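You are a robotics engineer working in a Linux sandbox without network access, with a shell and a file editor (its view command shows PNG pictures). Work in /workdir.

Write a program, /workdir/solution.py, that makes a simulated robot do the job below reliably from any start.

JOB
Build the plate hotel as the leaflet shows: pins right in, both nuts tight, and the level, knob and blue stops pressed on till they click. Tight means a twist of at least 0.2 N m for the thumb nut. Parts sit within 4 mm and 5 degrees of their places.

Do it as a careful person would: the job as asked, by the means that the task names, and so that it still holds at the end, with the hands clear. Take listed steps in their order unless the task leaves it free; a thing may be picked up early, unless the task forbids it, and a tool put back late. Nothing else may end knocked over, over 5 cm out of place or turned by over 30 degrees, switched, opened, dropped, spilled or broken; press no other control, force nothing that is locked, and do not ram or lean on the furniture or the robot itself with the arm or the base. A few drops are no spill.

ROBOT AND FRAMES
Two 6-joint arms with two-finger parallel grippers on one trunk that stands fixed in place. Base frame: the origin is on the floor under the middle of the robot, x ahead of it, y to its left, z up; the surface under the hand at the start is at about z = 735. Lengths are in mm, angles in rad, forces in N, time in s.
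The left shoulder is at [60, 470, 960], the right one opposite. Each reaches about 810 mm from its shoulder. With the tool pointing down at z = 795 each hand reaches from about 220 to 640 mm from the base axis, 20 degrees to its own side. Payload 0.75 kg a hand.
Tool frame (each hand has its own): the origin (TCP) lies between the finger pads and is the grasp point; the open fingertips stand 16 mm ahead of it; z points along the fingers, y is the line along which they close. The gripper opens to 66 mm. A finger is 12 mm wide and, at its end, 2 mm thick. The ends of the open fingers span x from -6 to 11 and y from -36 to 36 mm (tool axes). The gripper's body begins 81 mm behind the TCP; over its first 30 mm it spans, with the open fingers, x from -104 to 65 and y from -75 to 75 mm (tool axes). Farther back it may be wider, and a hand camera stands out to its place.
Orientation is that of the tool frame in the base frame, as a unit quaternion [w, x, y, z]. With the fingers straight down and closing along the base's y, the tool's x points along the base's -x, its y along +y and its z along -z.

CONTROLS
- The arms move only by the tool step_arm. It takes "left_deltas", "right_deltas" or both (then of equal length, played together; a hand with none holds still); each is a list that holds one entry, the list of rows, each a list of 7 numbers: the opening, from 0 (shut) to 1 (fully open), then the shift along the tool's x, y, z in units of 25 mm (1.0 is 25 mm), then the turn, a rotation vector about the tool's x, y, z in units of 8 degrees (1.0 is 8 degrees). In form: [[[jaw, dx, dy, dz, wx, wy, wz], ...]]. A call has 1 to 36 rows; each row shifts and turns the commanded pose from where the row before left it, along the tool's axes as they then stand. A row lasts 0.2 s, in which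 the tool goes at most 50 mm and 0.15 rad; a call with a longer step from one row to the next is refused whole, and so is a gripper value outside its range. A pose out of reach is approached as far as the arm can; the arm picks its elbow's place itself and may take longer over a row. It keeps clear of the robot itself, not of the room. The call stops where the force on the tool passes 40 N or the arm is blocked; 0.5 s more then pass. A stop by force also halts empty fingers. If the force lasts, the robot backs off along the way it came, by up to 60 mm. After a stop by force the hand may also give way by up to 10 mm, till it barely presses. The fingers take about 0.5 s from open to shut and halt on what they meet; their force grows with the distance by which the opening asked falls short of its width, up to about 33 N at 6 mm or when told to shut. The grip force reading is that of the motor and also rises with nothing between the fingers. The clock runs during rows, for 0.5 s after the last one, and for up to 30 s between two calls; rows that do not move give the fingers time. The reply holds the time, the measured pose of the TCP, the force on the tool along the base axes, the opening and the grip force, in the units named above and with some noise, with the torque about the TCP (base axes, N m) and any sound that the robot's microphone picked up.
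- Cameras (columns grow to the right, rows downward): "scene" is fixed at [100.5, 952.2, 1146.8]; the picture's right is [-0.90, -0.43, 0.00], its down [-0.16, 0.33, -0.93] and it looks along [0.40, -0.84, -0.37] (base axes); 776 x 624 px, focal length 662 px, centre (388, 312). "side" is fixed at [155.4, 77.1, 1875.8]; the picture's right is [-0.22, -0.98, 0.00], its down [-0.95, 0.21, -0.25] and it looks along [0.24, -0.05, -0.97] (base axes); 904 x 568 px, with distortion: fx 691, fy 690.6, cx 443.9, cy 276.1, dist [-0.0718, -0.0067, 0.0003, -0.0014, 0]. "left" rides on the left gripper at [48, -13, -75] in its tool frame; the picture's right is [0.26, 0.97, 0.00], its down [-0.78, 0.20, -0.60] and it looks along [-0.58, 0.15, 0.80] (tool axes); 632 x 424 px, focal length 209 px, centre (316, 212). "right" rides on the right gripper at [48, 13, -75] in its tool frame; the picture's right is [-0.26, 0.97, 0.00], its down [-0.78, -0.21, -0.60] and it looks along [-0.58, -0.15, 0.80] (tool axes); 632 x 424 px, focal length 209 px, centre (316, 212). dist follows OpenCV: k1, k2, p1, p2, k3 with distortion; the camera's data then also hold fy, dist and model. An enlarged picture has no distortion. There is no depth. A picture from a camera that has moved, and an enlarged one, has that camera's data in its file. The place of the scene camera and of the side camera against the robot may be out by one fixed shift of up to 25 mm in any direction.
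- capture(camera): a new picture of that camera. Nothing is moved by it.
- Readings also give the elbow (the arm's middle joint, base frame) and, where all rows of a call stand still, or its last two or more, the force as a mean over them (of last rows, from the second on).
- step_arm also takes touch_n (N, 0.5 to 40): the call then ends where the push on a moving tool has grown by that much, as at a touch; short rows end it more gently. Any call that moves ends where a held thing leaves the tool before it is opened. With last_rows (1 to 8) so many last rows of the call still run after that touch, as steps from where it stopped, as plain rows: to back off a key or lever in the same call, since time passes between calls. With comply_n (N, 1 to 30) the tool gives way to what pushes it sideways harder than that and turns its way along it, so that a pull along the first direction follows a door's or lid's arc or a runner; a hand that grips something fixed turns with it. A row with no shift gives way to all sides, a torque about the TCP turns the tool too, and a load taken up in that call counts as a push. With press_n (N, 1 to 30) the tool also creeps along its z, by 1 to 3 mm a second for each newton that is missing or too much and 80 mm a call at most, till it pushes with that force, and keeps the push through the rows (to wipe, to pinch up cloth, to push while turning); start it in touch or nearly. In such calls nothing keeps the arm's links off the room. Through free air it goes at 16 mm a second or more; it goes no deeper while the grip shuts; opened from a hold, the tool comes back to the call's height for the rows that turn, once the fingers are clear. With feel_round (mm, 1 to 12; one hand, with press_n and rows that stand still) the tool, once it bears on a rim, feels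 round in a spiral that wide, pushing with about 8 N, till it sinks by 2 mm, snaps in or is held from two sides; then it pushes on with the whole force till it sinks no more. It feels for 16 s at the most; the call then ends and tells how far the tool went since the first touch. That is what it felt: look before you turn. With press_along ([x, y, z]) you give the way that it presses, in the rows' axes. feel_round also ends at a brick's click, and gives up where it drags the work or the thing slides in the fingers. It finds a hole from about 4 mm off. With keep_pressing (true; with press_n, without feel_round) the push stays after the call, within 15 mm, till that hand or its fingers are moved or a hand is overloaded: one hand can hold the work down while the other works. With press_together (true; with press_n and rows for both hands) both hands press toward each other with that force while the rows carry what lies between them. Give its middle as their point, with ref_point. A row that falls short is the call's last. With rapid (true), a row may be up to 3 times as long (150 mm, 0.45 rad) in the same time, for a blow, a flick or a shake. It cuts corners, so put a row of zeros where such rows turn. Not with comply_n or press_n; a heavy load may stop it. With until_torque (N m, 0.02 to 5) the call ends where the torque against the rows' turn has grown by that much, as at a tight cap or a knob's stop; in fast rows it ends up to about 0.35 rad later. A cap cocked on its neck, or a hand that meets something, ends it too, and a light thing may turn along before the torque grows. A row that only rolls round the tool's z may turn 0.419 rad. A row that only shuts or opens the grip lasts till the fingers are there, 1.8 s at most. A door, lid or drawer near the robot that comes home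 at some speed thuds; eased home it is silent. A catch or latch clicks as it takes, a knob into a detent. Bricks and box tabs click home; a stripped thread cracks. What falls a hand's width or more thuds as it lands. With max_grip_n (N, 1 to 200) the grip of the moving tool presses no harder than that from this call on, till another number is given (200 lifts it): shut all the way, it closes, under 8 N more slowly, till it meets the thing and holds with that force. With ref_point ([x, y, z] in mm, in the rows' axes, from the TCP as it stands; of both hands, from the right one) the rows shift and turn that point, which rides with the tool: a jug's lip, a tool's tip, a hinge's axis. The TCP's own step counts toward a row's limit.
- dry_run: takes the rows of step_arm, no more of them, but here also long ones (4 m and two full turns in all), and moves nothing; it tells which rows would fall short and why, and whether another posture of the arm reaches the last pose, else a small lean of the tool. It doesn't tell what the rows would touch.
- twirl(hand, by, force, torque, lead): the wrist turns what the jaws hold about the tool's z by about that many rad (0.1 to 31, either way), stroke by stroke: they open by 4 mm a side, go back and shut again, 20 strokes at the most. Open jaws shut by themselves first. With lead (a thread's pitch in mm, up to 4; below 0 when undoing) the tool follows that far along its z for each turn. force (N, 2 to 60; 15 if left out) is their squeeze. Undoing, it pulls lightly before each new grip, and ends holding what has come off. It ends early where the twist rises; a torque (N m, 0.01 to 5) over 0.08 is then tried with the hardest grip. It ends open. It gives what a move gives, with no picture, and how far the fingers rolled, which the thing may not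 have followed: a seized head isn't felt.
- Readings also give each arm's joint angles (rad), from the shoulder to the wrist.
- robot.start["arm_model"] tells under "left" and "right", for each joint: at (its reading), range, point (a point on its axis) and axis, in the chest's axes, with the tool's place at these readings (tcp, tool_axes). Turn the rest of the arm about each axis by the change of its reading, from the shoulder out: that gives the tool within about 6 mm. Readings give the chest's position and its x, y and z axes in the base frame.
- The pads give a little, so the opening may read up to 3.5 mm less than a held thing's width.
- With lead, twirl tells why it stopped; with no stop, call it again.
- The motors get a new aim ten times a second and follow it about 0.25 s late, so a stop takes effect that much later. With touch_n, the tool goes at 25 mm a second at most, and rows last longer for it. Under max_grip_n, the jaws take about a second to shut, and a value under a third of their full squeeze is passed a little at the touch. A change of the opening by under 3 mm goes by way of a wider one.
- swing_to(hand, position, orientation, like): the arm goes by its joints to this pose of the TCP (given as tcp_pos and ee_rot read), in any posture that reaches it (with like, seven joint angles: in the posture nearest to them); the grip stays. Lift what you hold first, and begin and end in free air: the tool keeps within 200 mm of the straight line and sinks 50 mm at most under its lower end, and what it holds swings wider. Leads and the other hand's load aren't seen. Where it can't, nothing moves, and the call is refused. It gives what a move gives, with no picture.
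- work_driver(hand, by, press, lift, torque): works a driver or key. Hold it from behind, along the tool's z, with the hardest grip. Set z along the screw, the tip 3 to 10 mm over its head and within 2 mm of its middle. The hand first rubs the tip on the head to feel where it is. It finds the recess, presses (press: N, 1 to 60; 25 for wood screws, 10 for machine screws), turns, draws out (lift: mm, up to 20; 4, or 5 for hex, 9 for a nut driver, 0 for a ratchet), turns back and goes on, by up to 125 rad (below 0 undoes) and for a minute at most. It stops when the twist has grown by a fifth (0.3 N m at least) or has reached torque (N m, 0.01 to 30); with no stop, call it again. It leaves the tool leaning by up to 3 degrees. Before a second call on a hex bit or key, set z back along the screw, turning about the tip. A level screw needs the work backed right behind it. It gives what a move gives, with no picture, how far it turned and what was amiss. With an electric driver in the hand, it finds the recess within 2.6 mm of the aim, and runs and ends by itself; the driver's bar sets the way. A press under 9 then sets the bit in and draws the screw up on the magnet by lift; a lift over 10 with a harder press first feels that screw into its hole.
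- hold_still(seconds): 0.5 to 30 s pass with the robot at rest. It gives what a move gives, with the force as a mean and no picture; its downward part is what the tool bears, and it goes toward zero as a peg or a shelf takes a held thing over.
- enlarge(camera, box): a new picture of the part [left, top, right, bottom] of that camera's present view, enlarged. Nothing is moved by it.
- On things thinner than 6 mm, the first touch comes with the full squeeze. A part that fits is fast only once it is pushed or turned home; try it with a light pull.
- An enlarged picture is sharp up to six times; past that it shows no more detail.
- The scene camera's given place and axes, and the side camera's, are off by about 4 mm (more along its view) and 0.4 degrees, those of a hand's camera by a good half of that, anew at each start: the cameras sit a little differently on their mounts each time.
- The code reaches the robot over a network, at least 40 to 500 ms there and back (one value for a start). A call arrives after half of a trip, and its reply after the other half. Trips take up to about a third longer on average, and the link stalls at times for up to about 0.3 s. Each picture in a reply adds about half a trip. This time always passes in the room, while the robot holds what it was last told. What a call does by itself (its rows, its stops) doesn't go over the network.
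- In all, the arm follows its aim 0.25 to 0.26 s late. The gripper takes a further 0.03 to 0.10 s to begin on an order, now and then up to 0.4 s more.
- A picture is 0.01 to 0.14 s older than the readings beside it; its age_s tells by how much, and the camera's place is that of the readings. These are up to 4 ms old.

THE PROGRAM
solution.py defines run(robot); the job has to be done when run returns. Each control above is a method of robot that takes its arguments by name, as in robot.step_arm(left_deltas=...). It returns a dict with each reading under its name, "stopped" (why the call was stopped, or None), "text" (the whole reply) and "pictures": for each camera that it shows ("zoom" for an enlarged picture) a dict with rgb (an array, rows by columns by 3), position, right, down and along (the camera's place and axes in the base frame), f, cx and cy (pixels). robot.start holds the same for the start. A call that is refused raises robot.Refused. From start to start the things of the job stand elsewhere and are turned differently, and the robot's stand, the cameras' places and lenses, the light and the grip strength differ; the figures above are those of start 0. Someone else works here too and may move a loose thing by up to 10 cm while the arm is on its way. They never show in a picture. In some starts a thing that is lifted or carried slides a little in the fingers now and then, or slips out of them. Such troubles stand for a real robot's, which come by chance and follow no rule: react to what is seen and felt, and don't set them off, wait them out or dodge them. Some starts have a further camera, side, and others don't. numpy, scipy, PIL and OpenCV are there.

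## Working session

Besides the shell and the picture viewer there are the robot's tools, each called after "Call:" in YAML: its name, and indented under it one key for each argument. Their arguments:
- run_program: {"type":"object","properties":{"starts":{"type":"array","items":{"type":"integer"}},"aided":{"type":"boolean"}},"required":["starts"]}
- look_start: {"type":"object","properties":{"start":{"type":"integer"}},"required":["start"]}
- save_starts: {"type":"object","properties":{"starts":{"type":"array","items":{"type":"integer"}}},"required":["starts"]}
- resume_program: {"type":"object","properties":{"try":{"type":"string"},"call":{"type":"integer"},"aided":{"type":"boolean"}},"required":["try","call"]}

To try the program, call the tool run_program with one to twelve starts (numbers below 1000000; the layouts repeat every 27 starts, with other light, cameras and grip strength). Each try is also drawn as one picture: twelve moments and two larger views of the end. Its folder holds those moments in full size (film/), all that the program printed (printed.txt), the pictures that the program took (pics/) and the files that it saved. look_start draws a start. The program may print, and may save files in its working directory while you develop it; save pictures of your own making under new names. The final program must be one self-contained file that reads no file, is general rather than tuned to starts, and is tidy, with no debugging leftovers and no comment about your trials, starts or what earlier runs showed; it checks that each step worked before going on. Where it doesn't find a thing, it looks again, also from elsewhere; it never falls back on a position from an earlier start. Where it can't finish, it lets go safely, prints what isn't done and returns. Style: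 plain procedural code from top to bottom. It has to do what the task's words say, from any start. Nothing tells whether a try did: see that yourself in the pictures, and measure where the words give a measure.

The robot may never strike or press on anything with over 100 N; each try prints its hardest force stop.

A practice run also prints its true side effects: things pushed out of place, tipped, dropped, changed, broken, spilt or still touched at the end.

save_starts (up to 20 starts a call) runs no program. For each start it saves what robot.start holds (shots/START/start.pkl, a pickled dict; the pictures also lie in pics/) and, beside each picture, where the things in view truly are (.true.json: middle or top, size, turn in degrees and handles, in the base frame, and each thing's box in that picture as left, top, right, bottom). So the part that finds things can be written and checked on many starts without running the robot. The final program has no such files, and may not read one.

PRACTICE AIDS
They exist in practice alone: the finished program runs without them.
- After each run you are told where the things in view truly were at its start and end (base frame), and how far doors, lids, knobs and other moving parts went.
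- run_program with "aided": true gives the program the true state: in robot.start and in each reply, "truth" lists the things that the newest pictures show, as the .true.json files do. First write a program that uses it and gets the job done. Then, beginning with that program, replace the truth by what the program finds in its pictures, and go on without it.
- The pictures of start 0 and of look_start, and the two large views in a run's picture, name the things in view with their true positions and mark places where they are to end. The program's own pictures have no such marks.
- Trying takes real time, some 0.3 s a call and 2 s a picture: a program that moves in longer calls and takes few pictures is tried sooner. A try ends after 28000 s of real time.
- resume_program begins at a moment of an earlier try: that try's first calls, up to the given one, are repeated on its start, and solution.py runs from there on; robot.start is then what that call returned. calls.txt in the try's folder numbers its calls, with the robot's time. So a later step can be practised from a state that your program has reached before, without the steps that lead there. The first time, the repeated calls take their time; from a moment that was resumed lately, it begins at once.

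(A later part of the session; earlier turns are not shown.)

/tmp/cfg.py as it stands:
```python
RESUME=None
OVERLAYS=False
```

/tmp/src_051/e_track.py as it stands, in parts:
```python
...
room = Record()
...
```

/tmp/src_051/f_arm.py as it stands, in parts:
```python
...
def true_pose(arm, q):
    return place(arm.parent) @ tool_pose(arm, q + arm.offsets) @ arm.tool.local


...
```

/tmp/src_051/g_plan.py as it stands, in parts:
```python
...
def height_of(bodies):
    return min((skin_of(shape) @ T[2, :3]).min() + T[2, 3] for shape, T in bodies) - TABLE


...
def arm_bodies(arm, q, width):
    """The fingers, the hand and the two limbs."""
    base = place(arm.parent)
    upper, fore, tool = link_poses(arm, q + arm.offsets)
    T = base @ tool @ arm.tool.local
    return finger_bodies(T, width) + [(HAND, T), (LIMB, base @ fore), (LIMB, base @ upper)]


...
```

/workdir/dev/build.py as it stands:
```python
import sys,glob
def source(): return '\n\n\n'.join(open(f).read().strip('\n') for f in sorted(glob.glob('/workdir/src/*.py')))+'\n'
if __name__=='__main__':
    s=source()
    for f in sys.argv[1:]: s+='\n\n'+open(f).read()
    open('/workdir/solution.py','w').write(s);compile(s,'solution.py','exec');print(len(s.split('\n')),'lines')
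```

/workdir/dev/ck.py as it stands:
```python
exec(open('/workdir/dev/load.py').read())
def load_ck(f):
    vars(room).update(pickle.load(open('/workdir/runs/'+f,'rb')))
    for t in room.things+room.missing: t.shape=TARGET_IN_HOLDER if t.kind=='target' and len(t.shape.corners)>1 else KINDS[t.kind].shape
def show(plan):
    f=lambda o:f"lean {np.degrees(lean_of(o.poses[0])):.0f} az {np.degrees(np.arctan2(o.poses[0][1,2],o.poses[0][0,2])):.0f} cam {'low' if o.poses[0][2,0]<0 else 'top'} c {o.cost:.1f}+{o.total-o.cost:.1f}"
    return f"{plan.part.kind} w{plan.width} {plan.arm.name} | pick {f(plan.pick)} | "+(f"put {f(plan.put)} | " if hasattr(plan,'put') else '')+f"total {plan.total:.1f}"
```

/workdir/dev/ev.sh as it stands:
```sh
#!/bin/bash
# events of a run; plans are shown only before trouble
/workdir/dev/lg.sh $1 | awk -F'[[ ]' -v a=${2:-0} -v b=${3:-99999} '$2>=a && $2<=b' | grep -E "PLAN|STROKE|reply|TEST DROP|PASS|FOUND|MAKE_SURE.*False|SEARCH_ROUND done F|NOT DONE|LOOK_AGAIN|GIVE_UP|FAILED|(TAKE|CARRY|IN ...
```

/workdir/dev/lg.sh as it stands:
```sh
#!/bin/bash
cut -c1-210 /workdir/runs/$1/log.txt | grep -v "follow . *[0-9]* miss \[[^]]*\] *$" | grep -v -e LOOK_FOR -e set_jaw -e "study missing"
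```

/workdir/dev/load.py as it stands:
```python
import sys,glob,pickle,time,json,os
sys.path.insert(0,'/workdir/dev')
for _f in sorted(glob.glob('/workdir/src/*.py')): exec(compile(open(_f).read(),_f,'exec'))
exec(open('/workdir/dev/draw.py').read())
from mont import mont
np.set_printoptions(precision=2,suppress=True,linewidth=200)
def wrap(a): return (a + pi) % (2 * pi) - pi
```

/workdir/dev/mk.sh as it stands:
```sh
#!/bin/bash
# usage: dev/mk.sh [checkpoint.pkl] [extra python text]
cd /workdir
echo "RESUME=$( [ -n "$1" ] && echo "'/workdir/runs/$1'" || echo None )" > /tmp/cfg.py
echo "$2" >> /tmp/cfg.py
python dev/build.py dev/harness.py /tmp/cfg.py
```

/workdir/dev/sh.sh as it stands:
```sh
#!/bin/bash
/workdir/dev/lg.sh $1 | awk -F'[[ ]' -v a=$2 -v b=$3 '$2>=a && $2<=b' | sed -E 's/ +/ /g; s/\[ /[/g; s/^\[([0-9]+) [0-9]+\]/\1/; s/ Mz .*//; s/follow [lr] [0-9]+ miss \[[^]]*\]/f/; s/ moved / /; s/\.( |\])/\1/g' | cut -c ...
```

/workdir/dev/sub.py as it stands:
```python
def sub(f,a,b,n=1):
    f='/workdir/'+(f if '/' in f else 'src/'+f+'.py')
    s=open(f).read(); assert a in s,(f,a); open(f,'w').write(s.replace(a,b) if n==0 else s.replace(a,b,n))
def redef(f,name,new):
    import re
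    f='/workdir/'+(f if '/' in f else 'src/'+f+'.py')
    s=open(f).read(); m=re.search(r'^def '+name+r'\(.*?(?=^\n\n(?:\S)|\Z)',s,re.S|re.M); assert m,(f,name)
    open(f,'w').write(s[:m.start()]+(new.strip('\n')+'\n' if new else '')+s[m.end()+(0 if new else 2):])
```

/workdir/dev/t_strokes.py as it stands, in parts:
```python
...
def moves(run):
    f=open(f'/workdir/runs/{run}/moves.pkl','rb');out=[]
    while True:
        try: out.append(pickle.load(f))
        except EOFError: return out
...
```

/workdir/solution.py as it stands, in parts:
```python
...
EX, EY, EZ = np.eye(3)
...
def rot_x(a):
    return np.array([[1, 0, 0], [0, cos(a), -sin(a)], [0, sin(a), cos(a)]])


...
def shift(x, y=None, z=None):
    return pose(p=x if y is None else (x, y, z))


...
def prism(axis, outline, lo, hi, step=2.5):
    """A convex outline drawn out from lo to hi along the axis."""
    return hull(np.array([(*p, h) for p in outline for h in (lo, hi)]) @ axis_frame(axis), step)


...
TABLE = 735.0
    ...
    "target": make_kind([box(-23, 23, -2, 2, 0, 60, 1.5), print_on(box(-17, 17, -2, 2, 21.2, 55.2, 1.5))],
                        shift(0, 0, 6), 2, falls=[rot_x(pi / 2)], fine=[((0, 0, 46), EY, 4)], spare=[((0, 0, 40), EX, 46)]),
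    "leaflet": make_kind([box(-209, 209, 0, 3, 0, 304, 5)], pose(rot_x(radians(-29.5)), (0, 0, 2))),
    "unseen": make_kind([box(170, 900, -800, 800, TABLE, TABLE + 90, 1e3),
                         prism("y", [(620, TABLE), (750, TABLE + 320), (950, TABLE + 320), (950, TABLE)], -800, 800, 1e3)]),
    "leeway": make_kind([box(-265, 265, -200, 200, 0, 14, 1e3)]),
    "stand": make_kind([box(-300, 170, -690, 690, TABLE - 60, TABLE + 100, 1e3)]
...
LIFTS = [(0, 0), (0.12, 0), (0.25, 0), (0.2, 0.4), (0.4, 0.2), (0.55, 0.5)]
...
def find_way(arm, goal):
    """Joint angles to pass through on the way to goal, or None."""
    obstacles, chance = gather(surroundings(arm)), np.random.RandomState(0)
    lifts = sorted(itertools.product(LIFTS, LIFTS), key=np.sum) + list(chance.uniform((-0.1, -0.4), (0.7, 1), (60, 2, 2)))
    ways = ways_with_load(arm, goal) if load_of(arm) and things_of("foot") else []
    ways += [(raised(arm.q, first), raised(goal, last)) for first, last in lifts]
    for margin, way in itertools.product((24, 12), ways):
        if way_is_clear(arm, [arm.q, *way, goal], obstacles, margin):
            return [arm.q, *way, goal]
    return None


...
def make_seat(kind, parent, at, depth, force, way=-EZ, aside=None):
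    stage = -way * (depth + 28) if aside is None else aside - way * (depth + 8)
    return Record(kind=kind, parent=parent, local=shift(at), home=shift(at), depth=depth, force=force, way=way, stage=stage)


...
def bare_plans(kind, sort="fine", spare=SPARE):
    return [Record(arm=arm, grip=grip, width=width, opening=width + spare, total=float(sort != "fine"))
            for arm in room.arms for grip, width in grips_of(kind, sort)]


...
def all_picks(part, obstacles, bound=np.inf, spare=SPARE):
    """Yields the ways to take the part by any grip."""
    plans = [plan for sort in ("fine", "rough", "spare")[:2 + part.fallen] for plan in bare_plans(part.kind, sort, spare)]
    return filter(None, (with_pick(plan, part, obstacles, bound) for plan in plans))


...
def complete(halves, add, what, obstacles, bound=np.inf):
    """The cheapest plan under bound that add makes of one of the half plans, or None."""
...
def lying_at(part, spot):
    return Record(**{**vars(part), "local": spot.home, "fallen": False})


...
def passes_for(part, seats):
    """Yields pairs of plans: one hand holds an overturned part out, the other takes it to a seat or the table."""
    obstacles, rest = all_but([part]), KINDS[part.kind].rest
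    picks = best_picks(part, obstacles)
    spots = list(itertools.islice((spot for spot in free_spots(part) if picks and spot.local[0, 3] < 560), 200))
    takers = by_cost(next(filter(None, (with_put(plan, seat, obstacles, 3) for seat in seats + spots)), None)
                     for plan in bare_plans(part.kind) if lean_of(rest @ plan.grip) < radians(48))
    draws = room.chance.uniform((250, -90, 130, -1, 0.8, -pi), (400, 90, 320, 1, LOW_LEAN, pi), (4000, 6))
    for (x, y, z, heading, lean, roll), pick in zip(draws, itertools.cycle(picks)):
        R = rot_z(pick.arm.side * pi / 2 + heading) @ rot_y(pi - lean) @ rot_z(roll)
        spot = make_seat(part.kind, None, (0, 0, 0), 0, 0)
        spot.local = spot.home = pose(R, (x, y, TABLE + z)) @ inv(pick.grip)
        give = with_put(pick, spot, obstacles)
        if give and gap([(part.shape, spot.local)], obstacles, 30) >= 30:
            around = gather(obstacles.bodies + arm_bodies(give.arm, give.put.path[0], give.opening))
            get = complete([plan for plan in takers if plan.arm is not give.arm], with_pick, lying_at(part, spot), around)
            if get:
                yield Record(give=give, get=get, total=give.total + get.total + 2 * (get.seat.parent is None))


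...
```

```bash
cd /workdir; cat > /tmp/e.py <<'E'
exec(open('/workdir/dev/sub.py').read())
sub('c_parts','''                        shift(0, 0, 6), 2, falls=[rot_x(pi / 2)], fine=[((0, 0, 46), EY, 4)], spare=[((0, 0, 40), EX, 46)]),''',
'''                        shift(0, 0, 6), 2, falls=[rot_x(pi / 2)],
                        fine=[((0, 0, 46), EY, 4)], spare=[((0, 0, 40), EX, 46)]),''')
sub('c_parts','''                         prism("y", [(620, TABLE), (750, TABLE + 320), (950, TABLE + 320), (950, TABLE)], -800, 800, 1e3)]),''',
'''                         prism("y", [(620, TABLE), (750, TABLE + 320), (950, TABLE + 320), (950, TABLE)],
                               -800, 800, 1e3)]),''')
sub('g_plan','''    lifts = sorted(itertools.product(LIFTS, LIFTS), key=np.sum) + list(chance.uniform((-0.1, -0.4), (0.7, 1), (60, 2, 2)))
''','''    lifts = sorted(itertools.product(LIFTS, LIFTS), key=np.sum)
    lifts += list(chance.uniform((-0.1, -0.4), (0.7, 1), (60, 2, 2)))
''')
sub('j_grip','''    return Record(kind=kind, parent=parent, local=shift(at), home=shift(at), depth=depth, force=force, way=way, stage=stage)''',
'''    return Record(kind=kind, parent=parent, local=shift(at), home=shift(at),
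                  depth=depth, force=force, way=way, stage=stage)''')
sub('j_grip','''    plans = [plan for sort in ("fine", "rough", "spare")[:2 + part.fallen] for plan in bare_plans(part.kind, sort, spare)]
''','''    sorts = ("fine", "rough", "spare")[:2 + part.fallen]
    plans = [plan for sort in sorts for plan in bare_plans(part.kind, sort, spare)]
''')
sub('j_grip','''            get = complete([plan for plan in takers if plan.arm is not give.arm], with_pick, lying_at(part, spot), around)
''','''            others = [plan for plan in takers if plan.arm is not give.arm]
            get = complete(others, with_pick, lying_at(part, spot), around)
''')
E
python /tmp/e.py; awk 'length>120{print FILENAME": "FNR": "length}' src/*; python dev/build.py; python -m pyflakes solution.py 2>&1 | head; bash dev/mk.sh "" "OVERLAYS=False"; cp -r src /tmp/src_052
```

```text
2594 lines
python3.13: No module named pyflakes
2741 lines
```

Call:
run_program:
  starts: [142,143,144,145,146,147,148,149]

```text
start 142: the program ran to its end; ended at 1791 s after 1002 calls; force stops 0; side effects: none; picture: runs/052_start142/film.png
truly, at the start (base frame, mm): hotel foot middle [455.0, -30.0, 762.0], turned -90.0 degrees; slotted upright middle [485.0, 279.0, 747.0], turned 0.0 degrees; locking pin middle [304.0, 123.0, 743.0], turned -96.0 degrees; plate nest middle [331.0, 223.0, 755.0], turned -92.0 degrees; plate nest middle [346.0, 397.0, 755.0], turned 125.0 degrees; slotted upright middle [483.0, -332.0, 747.0], turned -178.0 degrees; locking pin middle [269.0, -152.0, 743.0], turned -80.0 degrees; plate nest middle [337.0, -279.0, 755.0], turned -83.0 degrees; plate nest middle [333.0, -422.0, 755.0], turned -88.0 degrees; tie bar middle [264.0,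 -23.0, 746.0], turned -87.0 degrees; target post middle [323.0, -544.0, 764.0], turned 31.0 degrees; camera target middle [479.0, -499.0, 771.0], turned 32.0 degrees; thumb nut middle [572.0, 182.0, 744.0], turned 62.0 degrees; plate stop middle [614.0, 134.0, 744.0], turned -172.0 degrees; plate stop middle [569.0, 227.0, 744.0], turned 112.0 degrees; thumb nut middle [607.0, -150.0, 744.0], turned -173.0 degrees
truly, at the end (base frame, mm): hotel foot middle [455.0, -30.0, 762.0], turned -90.0 degrees; slotted upright middle [524.0, 30.0, 853.0], turned -90.0 degrees; locking pin middle [514.0, 29.0, 768.0], turned -89.0 degrees; plate nest middle [435.0, 29.0, 886.0], turned -90.0 degrees; plate nest middle [437.0, 30.0, 816.0], turned -90.0 degrees; slotted upright middle [524.0, -90.0, 853.0], turned -90.0 degrees; locking pin middle [514.0, -89.0, 768.0], turned -91.0 degrees; plate nest middle [437.0, -90.0, 816.0], turned -90.0 degrees; plate nest middle [435.0, -89.0, 886.0], turned -90.0 degrees; tie bar middle [526.0, -30.0, 945.0], turned -90.0 degrees; target post middle [395.0, -168.0, 778.0], turned -91.0 degrees; camera target middle [395.0, -169.0, 823.0], turned -91.0 degrees; thumb nut middle [527.0, 30.0, 953.0], turned 51.0 degrees; plate stop middle [360.0, 29.0, 903.0], turned 146.0 degrees; plate stop middle [362.0, 30.0, 833.0], turned -20.0 degrees; thumb nut middle [527.0, -90.0, 953.0], turned 114.0 degrees
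calls 1002 t 1791 built 19

start 143: the program ran to its end; ended at 1914 s after 1019 calls; force stops 0; side effects: none; picture: runs/052_start143/film.png
truly, at the start (base frame, mm): hotel foot middle [455.0, -30.0, 762.0], turned -90.0 degrees; slotted upright middle [481.0, 294.0, 747.0], turned 2.0 degrees; locking pin middle [281.0, 91.0, 743.0], turned -79.0 degrees; plate nest middle [321.0, 250.0, 755.0], turned -81.0 degrees; plate nest middle [335.0, 446.0, 755.0], turned -97.0 degrees; slotted upright middle [498.0, -322.0, 747.0], turned -177.0 degrees; locking pin middle [295.0, -193.0, 743.0], turned -77.0 degrees; plate nest middle [328.0, -290.0, 755.0], turned -89.0 degrees; plate nest middle [340.0, -487.0, 755.0], turned -49.0 degrees; tie bar middle [276.0, -45.0, 746.0], turned -95.0 degrees; target post middle [755.0, -477.0, 764.0], turned -97.0 degrees; camera target middle [538.0, -517.0, 771.0], turned 22.0 degrees; thumb nut middle [613.0, 84.0, 744.0], turned -151.0 degrees; plate stop middle [566.0, 196.0, 744.0], turned 162.0 degrees; plate stop middle [539.0, 263.0, 744.0], turned 176.0 degrees; thumb nut middle [632.0, -156.0, 744.0], turned -121.0 degrees
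truly, at the end (base frame, mm): hotel foot middle [455.0, -30.0, 762.0], turned -90.0 degrees; slotted upright middle [524.0, 30.0, 853.0], turned -90.0 degrees; locking pin middle [514.0, 29.0, 768.0], turned -89.0 degrees; plate nest middle [437.0, 30.0, 816.0], turned -90.0 degrees; plate nest middle [435.0, 30.0, 886.0], turned -90.0 degrees; slotted upright middle [524.0, -90.0, 853.0], turned -90.0 degrees; locking pin middle [514.0, -90.0, 768.0], turned -91.0 degrees; plate nest middle [435.0, -89.0, 886.0], turned -90.0 degrees; plate nest middle [437.0, -90.0, 816.0], turned -90.0 degrees; tie bar middle [526.0, -30.0, 945.0], turned -90.0 degrees; target post middle [395.0, -168.0, 778.0], turned -90.0 degrees; camera target middle [396.0, -167.0, 823.0], turned 90.0 degrees; thumb nut middle [527.0, 30.0, 953.0], turned -167.0 degrees; plate stop middle [360.0, 30.0, 903.0], turned -17.0 degrees; plate stop middle [362.0, 30.0, 833.0], turned -35.0 degrees; thumb nut middle [527.0, -90.0, 953.0], turned -180.0 degrees
calls 1019 t 1914 built 19

start 144: the program ran to its end; ended at 1462 s after 996 calls; force stops 0; side effects: none; picture: runs/052_start144/film.png
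truly, at the start (base frame, mm): hotel foot middle [455.0, -30.0, 762.0], turned -90.0 degrees; slotted upright middle [521.0, 261.0, 747.0], turned 5.0 degrees; locking pin middle [297.0, 138.0, 743.0], turned -90.0 degrees; plate nest middle [363.0, 236.0, 755.0], turned -89.0 degrees; plate nest middle [341.0, 389.0, 755.0], turned 121.0 degrees; slotted upright middle [469.0, -322.0, 747.0], turned -179.0 degrees; locking pin middle [299.0, -148.0, 743.0], turned -90.0 degrees; plate nest middle [336.0, -275.0, 755.0], turned -85.0 degrees; plate nest middle [312.0, -423.0, 755.0], turned -90.0 degrees; tie bar middle [265.0, -12.0, 746.0], turned -76.0 degrees; target post middle [401.0, -557.0, 764.0], turned 175.0 degrees; camera target middle [464.0, -468.0, 771.0], turned -1.0 degrees; thumb nut middle [603.0, 122.0, 744.0], turned 31.0 degrees; plate stop middle [586.0, 243.0, 744.0], turned -77.0 degrees; plate stop middle [613.0, 171.0, 744.0], turned 99.0 degrees; thumb nut middle [581.0, -282.0, 744.0], turned 179.0 degrees
truly, at the end (base frame, mm): hotel foot middle [455.0, -30.0, 762.0], turned -90.0 degrees; slotted upright middle [524.0, 30.0, 853.0], turned -90.0 degrees; locking pin middle [514.0, 29.0, 768.0], turned -87.0 degrees; plate nest middle [435.0, 30.0, 886.0], turned -90.0 degrees; plate nest middle [437.0, 29.0, 816.0], turned -90.0 degrees; slotted upright middle [524.0, -90.0, 853.0], turned -90.0 degrees; locking pin middle [515.0, -90.0, 768.0], turned -90.0 degrees; plate nest middle [437.0, -89.0, 816.0], turned -90.0 degrees; plate nest middle [435.0, -90.0, 886.0], turned -90.0 degrees; tie bar middle [526.0, -30.0, 945.0], turned -90.0 degrees; target post middle [395.0, -168.0, 778.0], turned 90.0 degrees; camera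 target middle [395.0, -168.0, 823.0], turned 90.0 degrees; thumb nut middle [527.0, 30.0, 953.0], turned 21.0 degrees; plate stop middle [362.0, 29.0, 833.0], turned 143.0 degrees; plate stop middle [360.0, 30.0, 903.0], turned 61.0 degrees; thumb nut middle [527.0, -90.0, 953.0], turned 166.0 degrees
calls 996 t 1462 built 19

start 145: the program ran to its end; ended at 1563 s after 1069 calls; force stops 0; side effects: none; picture: runs/052_start145/film.png
truly, at the start (base frame, mm): hotel foot middle [455.0, -30.0, 762.0], turned -90.0 degrees; slotted upright middle [474.0, 270.0, 747.0], turned 4.0 degrees; locking pin middle [259.0, 128.0, 743.0], turned -87.0 degrees; plate nest middle [320.0, 214.0, 755.0], turned -90.0 degrees; plate nest middle [304.0, 407.0, 755.0], turned 178.0 degrees; slotted upright middle [494.0, -319.0, 747.0], turned -177.0 degrees; locking pin middle [284.0, -197.0, 743.0], turned -117.0 degrees; plate nest middle [328.0, -296.0, 755.0], turned -95.0 degrees; plate nest middle [333.0, -487.0, 755.0], turned 22.0 degrees; tie bar middle [273.0, -16.0, 746.0], turned -104.0 degrees; target post middle [761.0, -331.0, 764.0], turned -50.0 degrees; camera target middle [576.0, -485.0, 771.0], turned 23.0 degrees; thumb nut middle [621.0, 56.0, 744.0], turned 81.0 degrees; plate stop middle [538.0, 257.0, 744.0], turned -8.0 degrees; plate stop middle [543.0, 318.0, 744.0], turned -113.0 degrees; thumb nut middle [599.0, -91.0, 744.0], turned 32.0 degrees
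truly, at the end (base frame, mm): hotel foot middle [403.0, -30.0, 762.0], turned -94.0 degrees; slotted upright middle [476.0, 25.0, 853.0], turned -94.0 degrees; locking pin middle [466.0, 26.0, 768.0], turned -96.0 degrees; plate nest middle [387.0, 31.0, 886.0], turned -94.0 degrees; plate nest middle [388.0, 31.0, 816.0], turned -94.0 degrees; slotted upright middle [468.0, -94.0, 853.0], turned -94.0 degrees; locking pin middle [458.0, -94.0, 768.0], turned -94.0 degrees; plate nest middle [380.0, -88.0, 886.0], turned -94.0 degrees; plate nest middle [381.0, -89.0, 816.0], turned -94.0 degrees; tie bar middle [476.0, -35.0, 945.0], turned -94.0 degrees; target post middle [333.0, -164.0, 778.0], turned 86.0 degrees; camera target middle [333.0, -165.0, 823.0], turned 86.0 degrees; thumb nut middle [479.0, 25.0, 953.0], turned 21.0 degrees; plate stop middle [314.0, 37.0, 833.0], turned 115.0 degrees; plate stop middle [312.0, 36.0, 903.0], turned 20.0 degrees; thumb nut middle [471.0, -95.0, 953.0], turned -45.0 degrees
calls 1069 t 1563 built 19

start 146: the program ran to its end; ended at 2164 s after 1229 calls; force stops 1, the hardest at 40 N; side effects: none; picture: runs/052_start146/film.png
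truly, at the start (base frame, mm): hotel foot middle [595.0, -73.0, 762.0], turned 1.0 degrees; slotted upright middle [471.0, 286.0, 747.0], turned -2.0 degrees; locking pin middle [356.0, 185.0, 743.0], turned -122.0 degrees; plate nest middle [438.0, 94.0, 755.0], turned -90.0 degrees; plate nest middle [335.0, 337.0, 755.0], turned -26.0 degrees; slotted upright middle [493.0, -332.0, 747.0], turned -174.0 degrees; locking pin middle [261.0, -181.0, 743.0], turned -88.0 degrees; plate nest middle [331.0, -280.0, 755.0], turned -93.0 degrees; plate nest middle [314.0, -455.0, 755.0], turned -2.0 degrees; tie bar middle [289.0, -56.0, 746.0], turned 52.0 degrees; target post middle [541.0, -499.0, 764.0], turned 96.0 degrees; camera target middle [450.0, -517.0, 771.0], turned 10.0 degrees; thumb nut middle [616.0, 124.0, 744.0], turned 24.0 degrees; plate stop middle [560.0, 192.0, 744.0], turned 42.0 degrees; plate stop middle [605.0, 183.0, 744.0], turned 179.0 degrees; thumb nut middle [608.0, -252.0, 744.0], turned -131.0 degrees
truly, at the end (base frame, mm): hotel foot middle [433.0, -34.0, 762.0], turned -88.0 degrees; slotted upright middle [499.0, 28.0, 853.0], turned -88.0 degrees; locking pin middle [488.0, 28.0, 768.0], turned -88.0 degrees; plate nest middle [410.0, 25.0, 886.0], turned -88.0 degrees; plate nest middle [412.0, 24.0, 816.0], turned -88.0 degrees; slotted upright middle [504.0, -91.0, 853.0], turned -88.0 degrees; locking pin middle [494.0, -91.0, 768.0], turned -90.0 degrees; plate nest middle [415.0, -95.0, 886.0], turned -88.0 degrees; plate nest middle [417.0, -94.0, 816.0], turned -88.0 degrees; tie bar middle [504.0, -32.0, 945.0], turned 93.0 degrees; target post middle [378.0, -175.0, 778.0], turned 92.0 degrees; camera target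 middle [378.0, -175.0, 823.0], turned 92.0 degrees; thumb nut middle [502.0, 28.0, 953.0], turned -15.0 degrees; plate stop middle [337.0, 21.0, 833.0], turned -90.0 degrees; plate stop middle [335.0, 22.0, 903.0], turned 138.0 degrees; thumb nut middle [507.0, -91.0, 953.0], turned -143.0 degrees
calls 1229 t 2164 built 19

start 147: the program ran to its end; ended at 1976 s after 1058 calls; force stops 1, the hardest at 40 N; side effects: none; picture: runs/052_start147/film.png
truly, at the start (base frame, mm): hotel foot middle [455.0, -30.0, 762.0], turned -90.0 degrees; slotted upright middle [479.0, 314.0, 747.0], turned -5.0 degrees; locking pin middle [305.0, 98.0, 743.0], turned -104.0 degrees; plate nest middle [338.0, 230.0, 755.0], turned -88.0 degrees; plate nest middle [326.0, 394.0, 755.0], turned -41.0 degrees; slotted upright middle [481.0, -322.0, 747.0], turned 178.0 degrees; locking pin middle [275.0, -133.0, 743.0], turned -90.0 degrees; plate nest middle [351.0, -269.0, 755.0], turned -87.0 degrees; plate nest middle [292.0, -430.0, 755.0], turned 177.0 degrees; tie bar middle [263.0, -19.0, 746.0], turned -85.0 degrees; target post middle [402.0, -420.0, 764.0], turned 155.0 degrees; camera target middle [647.0, -467.0, 771.0], turned 5.0 degrees; thumb nut middle [615.0, 110.0, 744.0], turned 113.0 degrees; plate stop middle [567.0, 212.0, 744.0], turned -19.0 degrees; plate stop middle [617.0, 322.0, 744.0], turned -51.0 degrees; thumb nut middle [669.0, -188.0, 744.0], turned 73.0 degrees
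truly, at the end (base frame, mm): hotel foot middle [455.0, -30.0, 762.0], turned -90.0 degrees; slotted upright middle [524.0, 30.0, 853.0], turned -90.0 degrees; locking pin middle [514.0, 29.0, 768.0], turned -89.0 degrees; plate nest middle [436.0, 29.0, 886.0], turned -90.0 degrees; plate nest middle [437.0, 30.0, 816.0], turned -90.0 degrees; slotted upright middle [524.0, -90.0, 853.0], turned -90.0 degrees; locking pin middle [514.0, -89.0, 768.0], turned -92.0 degrees; plate nest middle [436.0, -90.0, 886.0], turned -90.0 degrees; plate nest middle [437.0, -90.0, 816.0], turned -90.0 degrees; tie bar middle [527.0, -31.0, 945.0], turned -89.0 degrees; target post middle [395.0, -168.0, 778.0], turned -91.0 degrees; camera target middle [395.0, -168.0, 823.0], turned 89.0 degrees; thumb nut middle [527.0, 30.0, 953.0], turned 75.0 degrees; plate stop middle [362.0, 30.0, 833.0], turned -145.0 degrees; plate stop middle [361.0, 29.0, 903.0], turned 124.0 degrees; thumb nut middle [527.0, -90.0, 953.0], turned 61.0 degrees
calls 1058 t 1976 built 19

start 148: the simulator could not run this start; take another

start 149: the program ran to its end; ended at 1698 s after 1097 calls; force stops 0; side effects: none; picture: runs/052_start149/film.png
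truly, at the start (base frame, mm): hotel foot middle [455.0, -80.0, 762.0], turned -90.0 degrees; slotted upright middle [473.0, 219.0, 747.0], turned 0.0 degrees; locking pin middle [261.0, 58.0, 743.0], turned -122.0 degrees; plate nest middle [325.0, 150.0, 755.0], turned -91.0 degrees; plate nest middle [446.0, 433.0, 755.0], turned -96.0 degrees; slotted upright middle [539.0, -388.0, 747.0], turned -178.0 degrees; locking pin middle [298.0, -213.0, 743.0], turned -88.0 degrees; plate nest middle [349.0, -336.0, 755.0], turned -82.0 degrees; plate nest middle [368.0, -545.0, 755.0], turned -139.0 degrees; tie bar middle [276.0, -99.0, 746.0], turned 112.0 degrees; target post middle [511.0, -563.0, 764.0], turned 118.0 degrees; camera target middle [693.0, -514.0, 771.0], turned 37.0 degrees; thumb nut middle [530.0, 167.0, 744.0], turned 107.0 degrees; plate stop middle [617.0, 128.0, 744.0], turned 28.0 degrees; plate stop middle [579.0, 183.0, 744.0], turned -168.0 degrees; thumb nut middle [602.0, -123.0, 744.0], turned -129.0 degrees
truly, at the end (base frame, mm): hotel foot middle [455.0, -80.0, 762.0], turned -90.0 degrees; slotted upright middle [524.0, -20.0, 853.0], turned -90.0 degrees; locking pin middle [514.0, -20.0, 768.0], turned -89.0 degrees; plate nest middle [437.0, -20.0, 816.0], turned -90.0 degrees; plate nest middle [435.0, -20.0, 886.0], turned -90.0 degrees; slotted upright middle [524.0, -140.0, 853.0], turned -90.0 degrees; locking pin middle [515.0, -140.0, 768.0], turned -89.0 degrees; plate nest middle [436.0, -140.0, 886.0], turned -90.0 degrees; plate nest middle [437.0, -140.0, 816.0], turned -90.0 degrees; tie bar middle [528.0, -80.0, 945.0], turned 90.0 degrees; target post middle [395.0, -218.0, 778.0], turned 90.0 degrees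; camera target middle [396.0, -218.0, 823.0], turned 90.0 degrees; thumb nut middle [527.0, -20.0, 953.0], turned 101.0 degrees; plate stop middle [360.0, -20.0, 903.0], turned -23.0 degrees; plate stop middle [362.0, -20.0, 833.0], turned 85.0 degrees; thumb nut middle [527.0, -140.0, 953.0], turned 107.0 degrees
calls 1097 t 1698 built 19
```

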